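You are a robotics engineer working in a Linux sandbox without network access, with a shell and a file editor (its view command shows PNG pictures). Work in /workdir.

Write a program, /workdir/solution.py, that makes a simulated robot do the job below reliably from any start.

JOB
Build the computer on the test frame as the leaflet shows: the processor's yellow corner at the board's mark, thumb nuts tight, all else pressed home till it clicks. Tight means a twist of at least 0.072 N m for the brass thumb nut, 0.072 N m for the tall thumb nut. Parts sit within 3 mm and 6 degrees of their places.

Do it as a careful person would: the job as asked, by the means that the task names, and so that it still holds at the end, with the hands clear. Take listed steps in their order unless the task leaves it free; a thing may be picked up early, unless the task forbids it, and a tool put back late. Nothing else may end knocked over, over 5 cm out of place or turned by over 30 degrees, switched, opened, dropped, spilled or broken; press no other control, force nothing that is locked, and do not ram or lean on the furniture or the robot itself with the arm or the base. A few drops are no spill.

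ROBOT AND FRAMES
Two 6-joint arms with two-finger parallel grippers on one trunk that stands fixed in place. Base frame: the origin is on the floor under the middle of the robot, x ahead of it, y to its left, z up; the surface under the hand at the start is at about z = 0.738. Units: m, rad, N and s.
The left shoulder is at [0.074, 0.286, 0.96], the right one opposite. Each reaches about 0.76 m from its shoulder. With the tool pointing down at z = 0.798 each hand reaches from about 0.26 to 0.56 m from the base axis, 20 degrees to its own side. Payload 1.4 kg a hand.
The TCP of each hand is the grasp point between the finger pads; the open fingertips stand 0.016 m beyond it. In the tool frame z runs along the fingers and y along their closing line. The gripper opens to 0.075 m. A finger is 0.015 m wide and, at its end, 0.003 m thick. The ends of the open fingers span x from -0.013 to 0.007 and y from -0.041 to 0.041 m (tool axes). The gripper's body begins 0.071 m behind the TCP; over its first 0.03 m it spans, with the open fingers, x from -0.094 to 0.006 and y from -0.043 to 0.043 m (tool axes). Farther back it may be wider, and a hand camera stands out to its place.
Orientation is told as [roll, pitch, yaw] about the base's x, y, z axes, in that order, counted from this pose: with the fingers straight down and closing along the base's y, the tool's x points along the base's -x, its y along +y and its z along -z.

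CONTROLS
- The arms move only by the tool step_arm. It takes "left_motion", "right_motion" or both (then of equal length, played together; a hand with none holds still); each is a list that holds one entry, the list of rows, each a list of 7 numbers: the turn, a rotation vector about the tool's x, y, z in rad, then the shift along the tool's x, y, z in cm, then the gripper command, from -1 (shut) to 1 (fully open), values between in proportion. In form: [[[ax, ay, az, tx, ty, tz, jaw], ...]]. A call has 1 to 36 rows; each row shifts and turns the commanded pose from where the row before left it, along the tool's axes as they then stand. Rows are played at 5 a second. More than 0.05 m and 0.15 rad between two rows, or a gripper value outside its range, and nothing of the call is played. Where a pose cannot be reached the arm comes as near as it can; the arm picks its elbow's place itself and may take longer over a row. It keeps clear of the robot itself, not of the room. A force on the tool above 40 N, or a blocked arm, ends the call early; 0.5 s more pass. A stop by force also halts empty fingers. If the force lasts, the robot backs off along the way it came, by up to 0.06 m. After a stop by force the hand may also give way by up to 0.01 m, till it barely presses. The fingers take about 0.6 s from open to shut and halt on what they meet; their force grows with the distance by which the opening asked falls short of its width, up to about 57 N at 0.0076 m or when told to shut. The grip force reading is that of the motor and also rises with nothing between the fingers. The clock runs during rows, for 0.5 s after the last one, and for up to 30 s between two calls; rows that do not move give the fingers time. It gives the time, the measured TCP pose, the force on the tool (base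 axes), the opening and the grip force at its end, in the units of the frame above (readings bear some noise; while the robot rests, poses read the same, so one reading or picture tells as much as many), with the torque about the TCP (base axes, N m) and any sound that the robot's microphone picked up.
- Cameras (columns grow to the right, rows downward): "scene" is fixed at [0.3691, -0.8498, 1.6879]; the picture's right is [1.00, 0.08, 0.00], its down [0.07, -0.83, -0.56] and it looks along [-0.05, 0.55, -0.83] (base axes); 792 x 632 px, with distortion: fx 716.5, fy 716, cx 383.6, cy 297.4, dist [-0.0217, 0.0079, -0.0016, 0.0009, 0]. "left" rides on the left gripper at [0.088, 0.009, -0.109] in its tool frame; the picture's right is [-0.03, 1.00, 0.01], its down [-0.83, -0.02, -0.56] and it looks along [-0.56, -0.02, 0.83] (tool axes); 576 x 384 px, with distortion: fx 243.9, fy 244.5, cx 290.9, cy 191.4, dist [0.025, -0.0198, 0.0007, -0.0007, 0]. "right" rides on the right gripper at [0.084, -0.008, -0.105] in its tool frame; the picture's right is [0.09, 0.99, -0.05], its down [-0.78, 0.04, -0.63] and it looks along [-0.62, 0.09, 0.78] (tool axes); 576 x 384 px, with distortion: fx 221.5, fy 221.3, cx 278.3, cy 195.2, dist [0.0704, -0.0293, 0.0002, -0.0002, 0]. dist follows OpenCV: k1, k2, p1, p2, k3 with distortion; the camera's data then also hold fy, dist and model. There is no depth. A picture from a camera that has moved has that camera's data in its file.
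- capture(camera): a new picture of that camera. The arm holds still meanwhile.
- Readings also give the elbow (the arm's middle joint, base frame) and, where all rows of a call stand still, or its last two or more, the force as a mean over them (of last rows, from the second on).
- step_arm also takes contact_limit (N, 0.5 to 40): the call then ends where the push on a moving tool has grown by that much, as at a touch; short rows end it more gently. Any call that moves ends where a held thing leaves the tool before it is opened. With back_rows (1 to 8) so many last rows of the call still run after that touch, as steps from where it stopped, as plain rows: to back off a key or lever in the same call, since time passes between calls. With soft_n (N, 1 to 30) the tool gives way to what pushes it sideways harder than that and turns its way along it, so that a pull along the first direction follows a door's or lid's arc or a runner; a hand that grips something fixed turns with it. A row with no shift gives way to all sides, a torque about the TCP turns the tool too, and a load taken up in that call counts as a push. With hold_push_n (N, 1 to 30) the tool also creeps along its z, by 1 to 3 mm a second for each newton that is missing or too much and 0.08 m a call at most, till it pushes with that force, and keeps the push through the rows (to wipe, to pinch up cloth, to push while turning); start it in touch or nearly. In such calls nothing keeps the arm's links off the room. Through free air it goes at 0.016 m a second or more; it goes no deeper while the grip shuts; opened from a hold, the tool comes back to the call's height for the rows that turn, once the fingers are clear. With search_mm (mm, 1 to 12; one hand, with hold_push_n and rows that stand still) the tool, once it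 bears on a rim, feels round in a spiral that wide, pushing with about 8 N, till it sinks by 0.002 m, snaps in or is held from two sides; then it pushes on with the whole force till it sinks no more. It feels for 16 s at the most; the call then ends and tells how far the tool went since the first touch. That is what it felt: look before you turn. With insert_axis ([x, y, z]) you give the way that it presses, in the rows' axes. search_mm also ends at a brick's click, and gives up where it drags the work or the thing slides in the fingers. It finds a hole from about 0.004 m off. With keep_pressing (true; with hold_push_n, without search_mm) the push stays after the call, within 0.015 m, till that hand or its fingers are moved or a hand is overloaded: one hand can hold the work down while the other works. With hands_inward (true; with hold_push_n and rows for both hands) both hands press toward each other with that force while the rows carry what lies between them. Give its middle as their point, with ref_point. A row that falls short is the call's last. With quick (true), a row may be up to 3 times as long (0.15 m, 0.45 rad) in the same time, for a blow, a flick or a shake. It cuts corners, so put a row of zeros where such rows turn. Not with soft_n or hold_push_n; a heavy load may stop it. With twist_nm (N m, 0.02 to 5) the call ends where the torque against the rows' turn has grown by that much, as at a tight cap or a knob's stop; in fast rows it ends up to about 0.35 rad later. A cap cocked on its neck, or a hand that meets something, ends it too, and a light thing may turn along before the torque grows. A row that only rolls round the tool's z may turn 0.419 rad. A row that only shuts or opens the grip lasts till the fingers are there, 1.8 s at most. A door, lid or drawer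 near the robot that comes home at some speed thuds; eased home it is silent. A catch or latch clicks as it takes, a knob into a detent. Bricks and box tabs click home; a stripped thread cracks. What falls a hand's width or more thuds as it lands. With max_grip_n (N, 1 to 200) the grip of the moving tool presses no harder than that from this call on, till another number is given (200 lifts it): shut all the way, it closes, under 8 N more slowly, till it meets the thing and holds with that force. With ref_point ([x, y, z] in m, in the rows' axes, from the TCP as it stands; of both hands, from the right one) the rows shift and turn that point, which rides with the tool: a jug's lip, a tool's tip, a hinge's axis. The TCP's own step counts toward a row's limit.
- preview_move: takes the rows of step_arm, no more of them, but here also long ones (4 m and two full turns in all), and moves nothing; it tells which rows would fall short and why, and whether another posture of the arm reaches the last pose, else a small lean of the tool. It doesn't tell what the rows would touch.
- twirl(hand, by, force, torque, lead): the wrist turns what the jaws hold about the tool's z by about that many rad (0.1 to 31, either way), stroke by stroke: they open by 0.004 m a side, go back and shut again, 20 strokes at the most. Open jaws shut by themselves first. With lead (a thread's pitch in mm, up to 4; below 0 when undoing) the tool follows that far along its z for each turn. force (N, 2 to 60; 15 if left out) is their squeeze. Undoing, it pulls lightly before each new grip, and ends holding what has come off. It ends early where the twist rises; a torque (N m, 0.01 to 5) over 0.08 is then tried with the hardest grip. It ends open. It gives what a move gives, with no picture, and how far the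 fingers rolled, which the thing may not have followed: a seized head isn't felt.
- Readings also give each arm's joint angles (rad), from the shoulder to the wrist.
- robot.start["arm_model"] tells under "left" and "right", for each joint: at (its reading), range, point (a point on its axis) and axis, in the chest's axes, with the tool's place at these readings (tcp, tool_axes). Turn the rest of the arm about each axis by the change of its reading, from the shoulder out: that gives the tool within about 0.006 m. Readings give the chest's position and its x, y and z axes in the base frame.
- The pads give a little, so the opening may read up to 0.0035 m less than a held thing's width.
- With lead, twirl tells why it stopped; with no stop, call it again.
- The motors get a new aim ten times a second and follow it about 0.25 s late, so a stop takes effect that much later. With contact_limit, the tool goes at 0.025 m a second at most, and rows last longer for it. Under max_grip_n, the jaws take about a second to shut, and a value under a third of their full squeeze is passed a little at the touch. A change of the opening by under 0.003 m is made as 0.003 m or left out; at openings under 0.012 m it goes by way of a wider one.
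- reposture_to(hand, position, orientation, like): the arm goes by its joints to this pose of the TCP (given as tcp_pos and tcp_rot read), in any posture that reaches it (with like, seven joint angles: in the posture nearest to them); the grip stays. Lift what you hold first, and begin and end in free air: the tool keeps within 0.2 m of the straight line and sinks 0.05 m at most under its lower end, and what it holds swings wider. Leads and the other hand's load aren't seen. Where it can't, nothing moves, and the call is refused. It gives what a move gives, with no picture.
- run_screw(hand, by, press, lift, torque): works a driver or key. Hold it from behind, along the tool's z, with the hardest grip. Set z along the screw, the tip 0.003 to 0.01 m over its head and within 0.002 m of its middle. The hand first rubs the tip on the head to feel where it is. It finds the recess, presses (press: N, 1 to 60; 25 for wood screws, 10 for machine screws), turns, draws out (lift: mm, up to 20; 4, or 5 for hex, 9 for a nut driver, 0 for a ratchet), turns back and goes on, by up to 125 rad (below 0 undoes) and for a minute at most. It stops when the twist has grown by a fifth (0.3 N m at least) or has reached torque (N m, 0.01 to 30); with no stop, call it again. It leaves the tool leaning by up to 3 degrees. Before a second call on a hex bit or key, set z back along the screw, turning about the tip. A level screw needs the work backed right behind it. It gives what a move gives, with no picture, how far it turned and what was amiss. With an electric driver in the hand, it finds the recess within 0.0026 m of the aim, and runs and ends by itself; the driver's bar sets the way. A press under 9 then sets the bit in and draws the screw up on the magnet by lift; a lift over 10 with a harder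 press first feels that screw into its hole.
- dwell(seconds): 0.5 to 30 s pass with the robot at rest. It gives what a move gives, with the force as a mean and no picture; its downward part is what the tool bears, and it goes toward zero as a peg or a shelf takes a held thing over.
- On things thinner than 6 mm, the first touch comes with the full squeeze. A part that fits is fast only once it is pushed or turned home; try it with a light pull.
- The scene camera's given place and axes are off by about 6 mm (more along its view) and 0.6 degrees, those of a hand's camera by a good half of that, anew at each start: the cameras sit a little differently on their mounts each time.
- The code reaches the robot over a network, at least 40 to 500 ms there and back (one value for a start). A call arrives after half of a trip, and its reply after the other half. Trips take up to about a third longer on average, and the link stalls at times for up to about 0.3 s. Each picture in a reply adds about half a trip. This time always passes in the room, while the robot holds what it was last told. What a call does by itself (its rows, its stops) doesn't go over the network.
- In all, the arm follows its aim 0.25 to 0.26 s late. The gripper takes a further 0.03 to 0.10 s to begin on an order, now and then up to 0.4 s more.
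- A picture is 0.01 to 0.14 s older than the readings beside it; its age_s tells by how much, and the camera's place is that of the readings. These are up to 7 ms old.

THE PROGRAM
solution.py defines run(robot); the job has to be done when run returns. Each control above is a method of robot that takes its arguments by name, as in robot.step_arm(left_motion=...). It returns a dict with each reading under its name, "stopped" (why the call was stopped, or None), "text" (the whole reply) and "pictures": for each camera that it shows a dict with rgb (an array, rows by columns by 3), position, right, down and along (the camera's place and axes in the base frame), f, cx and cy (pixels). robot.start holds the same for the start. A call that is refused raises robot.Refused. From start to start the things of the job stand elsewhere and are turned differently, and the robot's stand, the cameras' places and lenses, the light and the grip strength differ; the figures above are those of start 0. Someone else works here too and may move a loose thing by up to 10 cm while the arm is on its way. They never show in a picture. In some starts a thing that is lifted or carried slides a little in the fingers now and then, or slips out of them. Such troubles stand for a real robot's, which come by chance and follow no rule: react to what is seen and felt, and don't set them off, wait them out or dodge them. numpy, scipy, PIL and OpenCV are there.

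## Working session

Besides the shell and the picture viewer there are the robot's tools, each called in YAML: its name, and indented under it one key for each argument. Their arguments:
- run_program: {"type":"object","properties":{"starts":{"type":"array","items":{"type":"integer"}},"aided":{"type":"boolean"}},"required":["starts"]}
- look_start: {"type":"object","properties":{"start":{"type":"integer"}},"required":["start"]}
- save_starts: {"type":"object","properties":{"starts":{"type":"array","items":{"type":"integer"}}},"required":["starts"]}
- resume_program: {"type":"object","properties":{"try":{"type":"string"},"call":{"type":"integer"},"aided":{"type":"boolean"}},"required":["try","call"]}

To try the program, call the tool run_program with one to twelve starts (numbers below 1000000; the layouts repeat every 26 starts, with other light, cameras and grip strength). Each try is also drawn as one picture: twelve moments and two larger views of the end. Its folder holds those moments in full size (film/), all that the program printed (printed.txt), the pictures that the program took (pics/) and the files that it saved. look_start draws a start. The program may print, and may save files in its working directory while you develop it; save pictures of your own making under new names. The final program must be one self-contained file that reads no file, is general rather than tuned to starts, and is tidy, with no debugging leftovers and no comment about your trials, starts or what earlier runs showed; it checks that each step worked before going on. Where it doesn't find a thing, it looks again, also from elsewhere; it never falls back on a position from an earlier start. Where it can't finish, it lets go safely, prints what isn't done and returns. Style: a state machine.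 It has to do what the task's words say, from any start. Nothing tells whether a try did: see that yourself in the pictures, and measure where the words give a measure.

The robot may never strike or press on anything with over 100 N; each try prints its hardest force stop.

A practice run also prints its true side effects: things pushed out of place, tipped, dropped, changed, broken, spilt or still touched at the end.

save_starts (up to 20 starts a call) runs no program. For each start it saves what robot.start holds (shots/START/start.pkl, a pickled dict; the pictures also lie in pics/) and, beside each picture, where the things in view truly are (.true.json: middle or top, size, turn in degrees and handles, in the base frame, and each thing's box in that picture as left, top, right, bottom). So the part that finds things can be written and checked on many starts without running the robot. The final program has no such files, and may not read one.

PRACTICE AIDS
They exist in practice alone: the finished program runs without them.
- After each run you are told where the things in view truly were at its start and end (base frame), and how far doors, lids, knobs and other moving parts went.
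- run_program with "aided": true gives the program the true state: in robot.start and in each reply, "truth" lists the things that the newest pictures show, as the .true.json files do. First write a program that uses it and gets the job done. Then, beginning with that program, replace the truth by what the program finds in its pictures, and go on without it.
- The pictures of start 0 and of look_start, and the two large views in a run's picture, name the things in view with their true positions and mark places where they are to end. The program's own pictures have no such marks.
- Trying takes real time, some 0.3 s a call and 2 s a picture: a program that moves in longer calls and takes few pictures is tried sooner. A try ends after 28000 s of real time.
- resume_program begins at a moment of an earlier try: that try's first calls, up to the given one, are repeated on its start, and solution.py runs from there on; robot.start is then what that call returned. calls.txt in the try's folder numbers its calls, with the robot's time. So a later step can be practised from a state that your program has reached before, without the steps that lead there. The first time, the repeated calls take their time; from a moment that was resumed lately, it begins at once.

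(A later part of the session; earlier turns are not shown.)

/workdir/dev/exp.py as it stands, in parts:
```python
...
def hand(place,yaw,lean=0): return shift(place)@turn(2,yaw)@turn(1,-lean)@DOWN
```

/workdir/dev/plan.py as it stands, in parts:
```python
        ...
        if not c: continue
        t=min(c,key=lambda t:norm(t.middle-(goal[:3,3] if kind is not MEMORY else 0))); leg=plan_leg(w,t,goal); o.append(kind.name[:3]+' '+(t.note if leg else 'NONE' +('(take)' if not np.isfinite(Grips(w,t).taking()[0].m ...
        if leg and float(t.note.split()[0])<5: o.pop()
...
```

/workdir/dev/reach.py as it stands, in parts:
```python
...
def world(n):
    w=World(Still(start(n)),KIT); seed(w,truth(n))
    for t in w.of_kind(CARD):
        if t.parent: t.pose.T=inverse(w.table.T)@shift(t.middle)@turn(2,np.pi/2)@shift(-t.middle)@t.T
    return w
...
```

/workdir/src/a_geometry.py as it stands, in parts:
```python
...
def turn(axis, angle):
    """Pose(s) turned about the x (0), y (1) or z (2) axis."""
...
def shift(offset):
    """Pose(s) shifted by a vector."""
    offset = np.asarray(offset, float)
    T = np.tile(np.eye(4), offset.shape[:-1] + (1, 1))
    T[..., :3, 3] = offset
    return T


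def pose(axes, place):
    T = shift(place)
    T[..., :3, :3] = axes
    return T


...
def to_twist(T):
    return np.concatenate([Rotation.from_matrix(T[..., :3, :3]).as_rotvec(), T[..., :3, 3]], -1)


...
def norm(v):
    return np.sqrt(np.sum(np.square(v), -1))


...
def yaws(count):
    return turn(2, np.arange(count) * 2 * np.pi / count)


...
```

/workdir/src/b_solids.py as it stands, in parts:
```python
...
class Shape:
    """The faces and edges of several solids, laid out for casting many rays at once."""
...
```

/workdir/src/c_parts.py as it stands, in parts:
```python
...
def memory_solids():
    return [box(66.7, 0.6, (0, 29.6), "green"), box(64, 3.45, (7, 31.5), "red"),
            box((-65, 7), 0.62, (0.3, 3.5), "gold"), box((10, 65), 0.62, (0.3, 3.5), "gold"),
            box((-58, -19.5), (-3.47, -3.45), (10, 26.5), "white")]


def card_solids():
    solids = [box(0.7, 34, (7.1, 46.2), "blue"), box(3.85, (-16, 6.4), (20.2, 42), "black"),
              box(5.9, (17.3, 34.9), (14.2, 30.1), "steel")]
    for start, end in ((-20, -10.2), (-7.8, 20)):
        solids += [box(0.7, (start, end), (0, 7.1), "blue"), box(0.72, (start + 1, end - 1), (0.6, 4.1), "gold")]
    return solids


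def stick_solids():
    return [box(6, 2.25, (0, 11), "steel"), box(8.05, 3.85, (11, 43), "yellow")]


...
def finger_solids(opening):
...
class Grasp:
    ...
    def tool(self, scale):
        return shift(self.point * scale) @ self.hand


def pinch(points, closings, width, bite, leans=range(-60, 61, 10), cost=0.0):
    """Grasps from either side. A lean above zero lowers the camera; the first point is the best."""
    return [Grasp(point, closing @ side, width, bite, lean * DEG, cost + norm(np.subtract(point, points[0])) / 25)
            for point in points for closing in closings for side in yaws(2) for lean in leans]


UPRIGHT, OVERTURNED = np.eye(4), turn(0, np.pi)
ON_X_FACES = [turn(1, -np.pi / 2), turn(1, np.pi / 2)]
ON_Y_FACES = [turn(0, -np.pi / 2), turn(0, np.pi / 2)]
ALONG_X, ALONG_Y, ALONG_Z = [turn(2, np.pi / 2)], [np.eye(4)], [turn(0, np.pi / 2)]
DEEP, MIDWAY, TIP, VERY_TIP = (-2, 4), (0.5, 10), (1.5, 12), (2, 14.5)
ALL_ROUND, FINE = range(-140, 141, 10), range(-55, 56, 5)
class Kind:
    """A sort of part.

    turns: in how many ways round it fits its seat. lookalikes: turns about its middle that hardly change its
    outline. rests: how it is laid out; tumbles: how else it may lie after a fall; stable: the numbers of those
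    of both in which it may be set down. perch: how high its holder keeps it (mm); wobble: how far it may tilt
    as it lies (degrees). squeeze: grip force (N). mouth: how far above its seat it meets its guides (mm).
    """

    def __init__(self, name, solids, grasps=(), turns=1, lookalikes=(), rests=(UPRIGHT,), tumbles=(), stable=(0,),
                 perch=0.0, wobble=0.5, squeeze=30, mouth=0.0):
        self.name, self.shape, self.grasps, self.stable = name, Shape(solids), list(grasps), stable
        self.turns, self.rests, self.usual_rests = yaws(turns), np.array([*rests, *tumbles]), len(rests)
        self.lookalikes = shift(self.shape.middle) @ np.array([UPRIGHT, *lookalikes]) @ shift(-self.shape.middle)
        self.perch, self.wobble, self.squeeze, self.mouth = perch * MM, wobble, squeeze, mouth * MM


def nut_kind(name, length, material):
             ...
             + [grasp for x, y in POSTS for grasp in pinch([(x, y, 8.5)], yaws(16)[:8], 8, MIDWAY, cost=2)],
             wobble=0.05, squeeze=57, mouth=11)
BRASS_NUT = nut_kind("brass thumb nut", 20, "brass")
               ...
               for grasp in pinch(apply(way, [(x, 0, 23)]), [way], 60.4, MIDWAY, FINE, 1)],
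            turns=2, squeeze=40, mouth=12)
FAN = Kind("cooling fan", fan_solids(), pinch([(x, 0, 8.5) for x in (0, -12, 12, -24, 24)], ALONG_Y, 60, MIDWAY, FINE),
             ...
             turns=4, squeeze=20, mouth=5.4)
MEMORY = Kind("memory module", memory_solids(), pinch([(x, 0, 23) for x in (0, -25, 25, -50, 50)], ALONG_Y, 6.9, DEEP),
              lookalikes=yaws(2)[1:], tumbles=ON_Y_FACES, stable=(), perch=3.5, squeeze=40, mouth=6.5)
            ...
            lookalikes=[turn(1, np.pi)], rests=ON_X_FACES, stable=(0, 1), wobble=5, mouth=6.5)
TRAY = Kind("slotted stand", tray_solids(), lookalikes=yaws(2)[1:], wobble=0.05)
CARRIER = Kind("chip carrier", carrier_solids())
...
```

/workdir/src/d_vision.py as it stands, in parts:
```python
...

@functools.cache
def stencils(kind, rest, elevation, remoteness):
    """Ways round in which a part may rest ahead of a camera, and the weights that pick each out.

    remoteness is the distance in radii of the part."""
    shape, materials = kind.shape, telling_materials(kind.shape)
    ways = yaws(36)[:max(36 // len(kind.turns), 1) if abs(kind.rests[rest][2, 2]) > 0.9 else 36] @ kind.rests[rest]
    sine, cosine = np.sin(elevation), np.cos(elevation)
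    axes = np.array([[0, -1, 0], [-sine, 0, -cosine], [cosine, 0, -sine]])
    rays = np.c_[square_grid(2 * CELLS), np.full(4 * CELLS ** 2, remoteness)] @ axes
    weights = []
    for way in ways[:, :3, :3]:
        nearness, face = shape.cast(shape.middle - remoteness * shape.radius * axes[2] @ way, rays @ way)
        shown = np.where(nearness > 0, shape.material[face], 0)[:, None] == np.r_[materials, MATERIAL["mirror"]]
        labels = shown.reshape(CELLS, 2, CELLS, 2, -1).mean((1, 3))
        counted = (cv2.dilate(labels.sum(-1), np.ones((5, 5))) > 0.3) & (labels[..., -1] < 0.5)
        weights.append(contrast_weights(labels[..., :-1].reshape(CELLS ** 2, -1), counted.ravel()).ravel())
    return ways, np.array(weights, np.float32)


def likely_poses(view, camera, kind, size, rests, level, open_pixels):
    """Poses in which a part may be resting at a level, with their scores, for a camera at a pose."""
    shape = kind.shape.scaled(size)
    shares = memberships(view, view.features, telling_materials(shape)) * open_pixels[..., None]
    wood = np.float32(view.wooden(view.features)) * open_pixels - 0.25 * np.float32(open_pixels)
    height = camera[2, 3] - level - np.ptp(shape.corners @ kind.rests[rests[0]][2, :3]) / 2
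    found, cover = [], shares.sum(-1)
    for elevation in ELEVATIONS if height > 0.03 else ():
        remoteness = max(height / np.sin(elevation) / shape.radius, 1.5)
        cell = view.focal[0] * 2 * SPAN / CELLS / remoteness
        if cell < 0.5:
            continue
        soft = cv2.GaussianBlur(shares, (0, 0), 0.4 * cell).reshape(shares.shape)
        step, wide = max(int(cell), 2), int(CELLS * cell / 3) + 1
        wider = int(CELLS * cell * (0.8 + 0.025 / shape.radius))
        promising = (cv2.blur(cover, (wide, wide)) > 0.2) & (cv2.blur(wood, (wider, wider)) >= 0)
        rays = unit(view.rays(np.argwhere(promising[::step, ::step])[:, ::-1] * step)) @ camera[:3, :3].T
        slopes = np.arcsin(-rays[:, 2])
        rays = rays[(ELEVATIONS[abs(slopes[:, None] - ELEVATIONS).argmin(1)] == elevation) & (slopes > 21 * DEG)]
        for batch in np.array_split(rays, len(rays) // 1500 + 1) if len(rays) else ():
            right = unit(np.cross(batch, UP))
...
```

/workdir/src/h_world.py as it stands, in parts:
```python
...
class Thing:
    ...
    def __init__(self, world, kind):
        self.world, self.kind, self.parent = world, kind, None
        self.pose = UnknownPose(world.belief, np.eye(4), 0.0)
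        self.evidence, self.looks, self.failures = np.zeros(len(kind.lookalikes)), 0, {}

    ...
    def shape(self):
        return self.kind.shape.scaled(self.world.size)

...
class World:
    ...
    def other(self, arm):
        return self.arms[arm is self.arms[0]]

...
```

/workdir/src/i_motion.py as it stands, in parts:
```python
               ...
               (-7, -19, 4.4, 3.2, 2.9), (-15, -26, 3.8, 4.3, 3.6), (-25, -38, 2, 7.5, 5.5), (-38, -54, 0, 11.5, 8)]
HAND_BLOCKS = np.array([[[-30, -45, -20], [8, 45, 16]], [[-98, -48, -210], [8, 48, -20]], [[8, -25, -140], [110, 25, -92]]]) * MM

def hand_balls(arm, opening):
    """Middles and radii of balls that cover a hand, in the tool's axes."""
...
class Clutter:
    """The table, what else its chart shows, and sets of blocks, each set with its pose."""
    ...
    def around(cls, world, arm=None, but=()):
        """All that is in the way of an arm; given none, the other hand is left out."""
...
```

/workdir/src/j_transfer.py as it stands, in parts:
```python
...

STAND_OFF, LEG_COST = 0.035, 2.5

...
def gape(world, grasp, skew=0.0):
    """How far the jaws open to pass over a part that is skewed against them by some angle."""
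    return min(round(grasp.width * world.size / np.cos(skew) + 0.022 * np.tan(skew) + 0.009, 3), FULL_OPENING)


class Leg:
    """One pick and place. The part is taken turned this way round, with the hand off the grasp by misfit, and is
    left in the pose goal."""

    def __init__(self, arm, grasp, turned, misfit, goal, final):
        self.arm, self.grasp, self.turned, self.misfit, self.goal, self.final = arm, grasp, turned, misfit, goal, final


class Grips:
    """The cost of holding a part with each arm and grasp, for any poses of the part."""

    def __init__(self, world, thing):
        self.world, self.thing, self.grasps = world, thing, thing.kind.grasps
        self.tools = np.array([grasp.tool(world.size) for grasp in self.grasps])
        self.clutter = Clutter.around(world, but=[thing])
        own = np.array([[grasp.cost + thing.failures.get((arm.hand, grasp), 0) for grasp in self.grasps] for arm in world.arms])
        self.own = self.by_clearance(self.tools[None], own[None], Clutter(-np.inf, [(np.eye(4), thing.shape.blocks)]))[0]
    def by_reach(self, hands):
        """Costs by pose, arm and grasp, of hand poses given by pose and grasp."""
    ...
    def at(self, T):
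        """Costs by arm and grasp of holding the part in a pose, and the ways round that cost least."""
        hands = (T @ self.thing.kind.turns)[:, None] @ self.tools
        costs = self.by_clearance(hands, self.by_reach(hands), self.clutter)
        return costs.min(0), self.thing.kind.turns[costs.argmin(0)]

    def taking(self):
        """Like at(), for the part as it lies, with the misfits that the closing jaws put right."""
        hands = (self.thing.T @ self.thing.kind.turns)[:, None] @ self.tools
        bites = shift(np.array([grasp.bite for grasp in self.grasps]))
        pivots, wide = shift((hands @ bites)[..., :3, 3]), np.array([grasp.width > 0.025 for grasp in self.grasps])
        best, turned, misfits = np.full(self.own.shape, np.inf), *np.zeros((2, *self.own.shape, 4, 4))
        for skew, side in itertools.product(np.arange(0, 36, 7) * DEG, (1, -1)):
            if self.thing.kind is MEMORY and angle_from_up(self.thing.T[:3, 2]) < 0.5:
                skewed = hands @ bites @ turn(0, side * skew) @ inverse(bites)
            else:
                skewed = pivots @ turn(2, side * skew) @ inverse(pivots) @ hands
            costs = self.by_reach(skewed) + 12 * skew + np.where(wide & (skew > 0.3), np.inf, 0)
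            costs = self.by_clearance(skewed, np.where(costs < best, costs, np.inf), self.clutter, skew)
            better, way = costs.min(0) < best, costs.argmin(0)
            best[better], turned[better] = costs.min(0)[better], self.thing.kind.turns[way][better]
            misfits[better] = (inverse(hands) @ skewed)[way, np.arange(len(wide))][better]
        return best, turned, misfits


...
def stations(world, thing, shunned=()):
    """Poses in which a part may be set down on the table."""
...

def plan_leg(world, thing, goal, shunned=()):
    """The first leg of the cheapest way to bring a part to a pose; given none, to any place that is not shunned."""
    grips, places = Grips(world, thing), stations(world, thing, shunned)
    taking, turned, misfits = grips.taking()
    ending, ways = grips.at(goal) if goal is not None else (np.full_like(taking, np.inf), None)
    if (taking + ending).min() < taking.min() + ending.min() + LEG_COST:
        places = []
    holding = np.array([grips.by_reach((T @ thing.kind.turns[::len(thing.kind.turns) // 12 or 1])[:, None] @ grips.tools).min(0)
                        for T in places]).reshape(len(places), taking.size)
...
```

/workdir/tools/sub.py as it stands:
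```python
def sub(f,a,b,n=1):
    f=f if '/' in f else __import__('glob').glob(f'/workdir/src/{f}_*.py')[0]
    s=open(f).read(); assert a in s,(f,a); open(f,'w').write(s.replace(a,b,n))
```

```bash
cd /workdir && python - <<'E'
import sys; sys.path.insert(0,'tools')
from sub import sub
import re
# ---- parts
s=open('src/c_parts.py').read()
a=s.index('MEMORY = Kind('); b=s.index('TRAY = Kind(')
s=s[:a]+'''MEMORY = Kind("memory module", memory_solids(), pinch([(x, 0, 23) for x in (0, -25, 25)], ALONG_Y, 6.9, DEEP)
              + pinch([(x, 0, 25) for x in (0, -45, 45, -58, 58)], ALONG_Y, 6.9, MIDWAY, range(-65, 66, 10), 0.2)
              + [grasp for x in (-48, 48) for grasp in pinch([(x, 0, 15.7)], ACROSS_Z, 31.5, VERY_TIP, ALL_ROUND, 3)],
              lookalikes=yaws(2)[1:], tumbles=ON_Y_FACES, stable=(), perch=3.5, squeeze=40, mouth=6.5, handed=True)
STICK = Kind("boot stick", stick_solids(), pinch([(0, 0, 33)], ALONG_Y, 7.7, DEEP) + pinch([(0, 0, 33)], ALONG_X, 16.1, DEEP)
             + pinch([(0, 0, z) for z in (37, 14)], ALONG_X, 16.1, (1.5, 13.5), ALL_ROUND, 0.5),
             turns=2, tumbles=ON_Y_FACES[:1], stable=(0, 1), perch=3.5, mouth=10, handed=True)
CARD = Kind("network card", card_solids(), pinch([(0, -4, 34)], ALONG_X, 7.7, DEEP) + pinch([(0, -5, 36)], ALONG_X, 7.7, MIDWAY, cost=0.2)
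            + [grasp for x in (-4, 4) for grasp in pinch([(x, 26.1, 22.1)], ALONG_Y + ALONG_Z, 16.8, VERY_TIP, ALL_ROUND, 1)],
            lookalikes=[turn(1, np.pi)], rests=ON_X_FACES, stable=(0, 1), wobble=5, mouth=6.5, handed=True)
'''+s[b:]
open('src/c_parts.py','w').write(s)
sub('c','ALONG_X, ALONG_Y, ALONG_Z = [turn(2, np.pi / 2)], [np.eye(4)], [turn(0, np.pi / 2)]','ALONG_X, ALONG_Y, ALONG_Z = [turn(2, np.pi / 2)], [np.eye(4)], [turn(0, np.pi / 2)]\nACROSS_Z = [turn(2, np.pi / 2) @ turn(0, np.pi / 2)]')
sub('c','''mouth: how far above its seat it meets its guides (mm).
''','''mouth: how far above its seat it meets its guides (mm).
    handed: whether it may pass from hand to hand.
''')
sub('c','squeeze=30, mouth=0.0):','squeeze=30, mouth=0.0, handed=False):')
sub('c','perch * MM, wobble, squeeze, mouth * MM\n','perch * MM, wobble, squeeze, mouth * MM\n        self.handed = handed\n')
sub('c','turns=2, squeeze=40, mouth=12)','turns=2, squeeze=40, mouth=10.8)')
sub('c','squeeze=57, mouth=11)','squeeze=57, mouth=10.3)')
# ---- planner
s=open('src/j_transfer.py').read()
a=s.index('def plan_leg(')
s=s[:a]+'''@functools.cache
def passing_costs(world, kind):
    """Costs, by the left hand's grasp and the right hand's, of passing a part from one to the other."""
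    tools = np.array([grasp.tool(world.size) for grasp in kind.grasps])
    openings = np.array([gape(world, grasp) for grasp in kind.grasps])
    facing = tools[:, :3, 2] @ tools[:, :3, 2].T
    gaps = np.zeros_like(facing)
    for left, right in itertools.product(np.unique(openings), repeat=2):
        blocks, balls = np.vstack([Shape(finger_solids(left)).blocks, HAND_BLOCKS[1:]]), hand_balls(world.arms[1], right)
        balls[:, 3] += 0.15 * np.maximum(-balls[:, 2], 0)
        for g in np.flatnonzero(openings == left):
            others = (openings == right) & (facing[g] < 0.6)
            gaps[g, others] = Clutter(-np.inf, [(tools[g], blocks)]).gap(tools[others], balls, 0.012)
    return np.where(gaps > 0.003, LEG_COST + 150 * (0.012 - gaps) + (facing + 0.2) ** 2, np.inf)


def meeting(world, thing, grasps):
    """A pose in the air in which both hands can hold a part, the left and the right with these grasps."""
    places = [(x, y, world.level + z) for x in (0.3, 0.37) for y in (-0.1, 0, 0.1) for z in (0.16, 0.21)]
    poses = (shift(places)[:, None] @ pose(ORIENTATIONS, np.zeros((len(ORIENTATIONS), 3))) @ shift(-thing.shape.middle)).reshape(-1, 4, 4)
    costs, clutter = np.zeros(len(poses)), Clutter.around(world, but=[thing])
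    for arm, grasp in zip(world.arms, grasps):
        hands = poses @ grasp.tool(world.size)
        room = np.minimum(arm.room(hands), arm.room(hands @ shift((0, 0, -ARMS_LENGTH))))
        costs += np.where(room > 0.15, 4 * np.maximum(0.5 - room, 0), np.inf) + (1 + (hands @ arm.mount.T)[:, 2, 2]) ** 2
    for k in np.argsort(costs)[:min(np.isfinite(costs).sum(), 40)]:
        if all(clutter.gap(poses[k] @ grasp.tool(world.size) @ shift([(0, 0, 0), (0, 0, -ARMS_LENGTH)]), hand_balls(arm, 0.03)).min() > 0.025
               for arm, grasp in zip(world.arms, grasps)):
            return poses[k], costs[k]
    return None, np.inf


class Route:
    """The cheapest way to bring a part to a pose; given none, to any place that is not shunned.

    A hold is an arm with a grasp, numbered arm by arm. The hold changes at stations on the table or from hand to
    hand; each such change is checked in full only once it is part of the cheapest way."""

    def __init__(self, world, thing, goal, shunned=()):
        self.world, self.thing, self.goal, self.grips = world, thing, goal, Grips(world, thing)
        self.taking, self.turned, self.misfits = self.grips.taking()
        self.ending, self.ways = self.grips.at(goal) if goal is not None else (np.full_like(self.taking, np.inf), None)
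        self.count = len(self.grips.grasps)
        roundabout = not (self.taking + self.ending).min() < self.taking.min() + self.ending.min() + LEG_COST
        self.places = stations(world, thing, shunned) if roundabout else []
        turns = thing.kind.turns[::len(thing.kind.turns) // 12 or 1]
        self.holding = np.array([self.grips.by_reach((T @ turns)[:, None] @ self.grips.tools).min(0).ravel() for T in self.places]
                                + [np.full(2 * self.count, np.inf)])
        self.passing = np.full((2 * self.count, 2 * self.count), np.inf)
        if roundabout and thing.kind.handed:
            costs = passing_costs(world, thing.kind) + (self.grips.own[0][:, None] + self.grips.own[1]) / 4
            self.passing[:self.count, self.count:], self.passing[self.count:, :self.count] = costs, costs.T
        self.station_ways, self.meetings = {}, {}

    def cheapest(self):
        """The holds of the cheapest way, each with the station at which it ends, if at any."""
        onward, choices = self.ending.ravel(), []
        for _ in range(4):
            leaving = self.holding + onward if self.goal is not None else np.zeros_like(self.holding)
            options = np.vstack([self.holding + leaving.min(1)[:, None] + LEG_COST, self.passing + onward[:, None], self.ending.ravel()])
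            onward = options.min(0)
            choices.insert(0, (options.argmin(0), leaving.argmin(1)))
        hold, way = (self.taking.ravel() + onward).argmin(), []
        self.cost = self.taking.ravel()[hold] + onward[hold]
        for chosen, leavers in choices if np.isfinite(self.cost) else ():
            station = chosen[hold] if chosen[hold] < len(self.holding) else None
            way.append((hold, station))
            hold = chosen[hold] - len(self.holding) if station is None else leavers[station]
            if hold == 2 * self.count or (station is not None and self.goal is None):
                return way
        return way + [(hold, None)] if way else []

    def checked(self, way):
        """Whether all changes of hold on a way have been checked. If not, the first that was not is checked now."""
        for (hold, station), (after, _) in zip(way, way[1:] + [(None, None)]):
            if station is not None and station not in self.station_ways:
                costs, ways = self.grips.at(self.places[station])
                self.holding[station], self.station_ways[station] = costs.ravel(), ways.reshape(-1, 4, 4)
                return False
            if station is None and after is not None and (hold, after) not in self.meetings:
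                T, cost = meeting(self.world, self.thing, [self.grips.grasps[k % self.count] for k in sorted((hold, after))])
                self.meetings[hold, after] = self.meetings[after, hold] = T
                self.passing[[hold, after], [after, hold]] += max(cost - 1.5, 0) / 2
                return False
        return True

    def first_leg(self):
        way = self.cheapest()
        while not self.checked(way):
            way = self.cheapest()
        if not way:
            return None
        (hold, station), grasps = way[0], self.grips.grasps
        a, g = divmod(hold, self.count)
        self.thing.note = '%.1f ' % self.cost + ''.join('LR'[k // self.count] + '%.0f' % (grasps[k % self.count].lean / DEG) + str((grasps[k % self.count].point * 1e3).round().astype(int).tolist()).replace(' ', '') + ('=' if s is None else '_') for k, s in way) + ('~%.0f' % (norm(to_twist(self.misfits[a, g])[:3]) / DEG)).replace('~0', '')  #DBG
        leg = Leg(self.world.arms[a], grasps[g], self.turned[a, g], self.misfits[a, g])
        if station is not None:
            leg.station = self.places[station] @ self.station_ways[station][hold]
        elif len(way) > 1:
            leg.meeting, leg.taker = self.meetings[hold, way[1][0]], grasps[way[1][0] % self.count]
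        else:
            leg.way = self.ways[a, g]
        return leg
'''
a=s.index('class Leg:'); b=s.index('class Grips:')
s=s[:a]+'''class Leg:
    """What one hand does with a part. It takes the part turned some way round, with the hand off the grasp by a
    misfit. It brings the part to a station, to a meeting with the other hand's grasp, or some way round to its seat."""

    def __init__(self, arm, grasp, turned=UPRIGHT, misfit=UPRIGHT):
        self.arm, self.grasp, self.turned, self.misfit = arm, grasp, turned, misfit
        self.station = self.meeting = self.taker = self.way = None


'''+s[b:]
open('src/j_transfer.py','w').write(s)
sub('j','STAND_OFF, LEG_COST = 0.035, 2.5','STAND_OFF, ARMS_LENGTH, LEG_COST = 0.035, 0.07, 2.5\nORIENTATIONS = Rotation.from_quat(np.random.default_rng(0).normal(size=(1500, 4))).as_matrix()')
sub('j','''        for skew, side in itertools.product(np.arange(0, 36, 7) * DEG, (1, -1)):
''','''        if isinstance(self.thing.parent, Arm):
            best[self.world.arms.index(self.thing.parent), self.grasps.index(self.thing.grasp)] = 0
            return best, turned + UPRIGHT, misfits + UPRIGHT
        for skew, side in itertools.product(np.arange(0, 36, 7) * DEG, (1, -1)):
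''')
sub('i','HAND_BLOCKS = np.array([[[-30, -45, -20], [8, 45, 16]], [[-98, -48, -210], [8, 48, -20]], [[8, -25, -140], [110, 25, -92]]]) * MM',
 'HAND_BLOCKS = np.array([[[-50, -42, -43], [8, 42, 16]], [[-98, -48, -210], [8, 48, -43]], [[8, -25, -140], [110, 25, -92]]]) * MM')
sub('h','self.world, self.kind, self.parent = world, kind, None','self.world, self.kind, self.parent, self.grasp = world, kind, None, None')
sub('dev/plan.py','leg=plan_leg(w,t,goal)','leg=Route(w,t,goal).first_leg()')
E
python dev/plan.py 0 1 3 8
```

```text
0 14s studs [54, 42, 33, 46] bra 5.3 L90[0,0,14]_R-45[0,0,14]=; net 5.0 R-90[4,26,22]=L50[0,-5,36]=
1 20s studs [41, 54, 57, 43] bra 5.3 L90[0,0,14]_L-50[0,0,14]=; tal 5.3 L90[0,0,30]_L-55[0,0,30]=; mem 11.8 R40[0,0,23]=L-65[45,0,25]=R-100[-48,0,16]=L5[0,0,25]=; net 5.6 R130[4,26,22]=L-10[0,-4,34]=
3 30s studs [57, 43, 45, 55] mai 7.1 L50[0,74,21]=~21; bra 5.2 L-90[0,0,14]_L-50[0,0,14]=; bra 5.3 L-90[0,0,14]_R60[0,0,14]=; tal 6.1 R100[0,0,30]_R-50[0,0,30]=; mem 6.6 R-35[0,0,25]=L55[45,0,25]=; mem 6.2 R-35[-45,0,25]=L50[0,0,23]=; net 10.3 R-90[4,26,22]=L140[-4,26,22]=R40[0,-5,36]=
8 17s studs [45, 47, 59, 57] mai 5.5 L10[0,-36,6]=; bra 6.7 L0[0,0,10]_R55[0,0,14]=; pro 7.3 R40[-8,0,1]=~14; mem 5.5 R40[25,0,23]=~7; net 5.4 R-110[4,26,22]=L20[0,-4,34]=
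```

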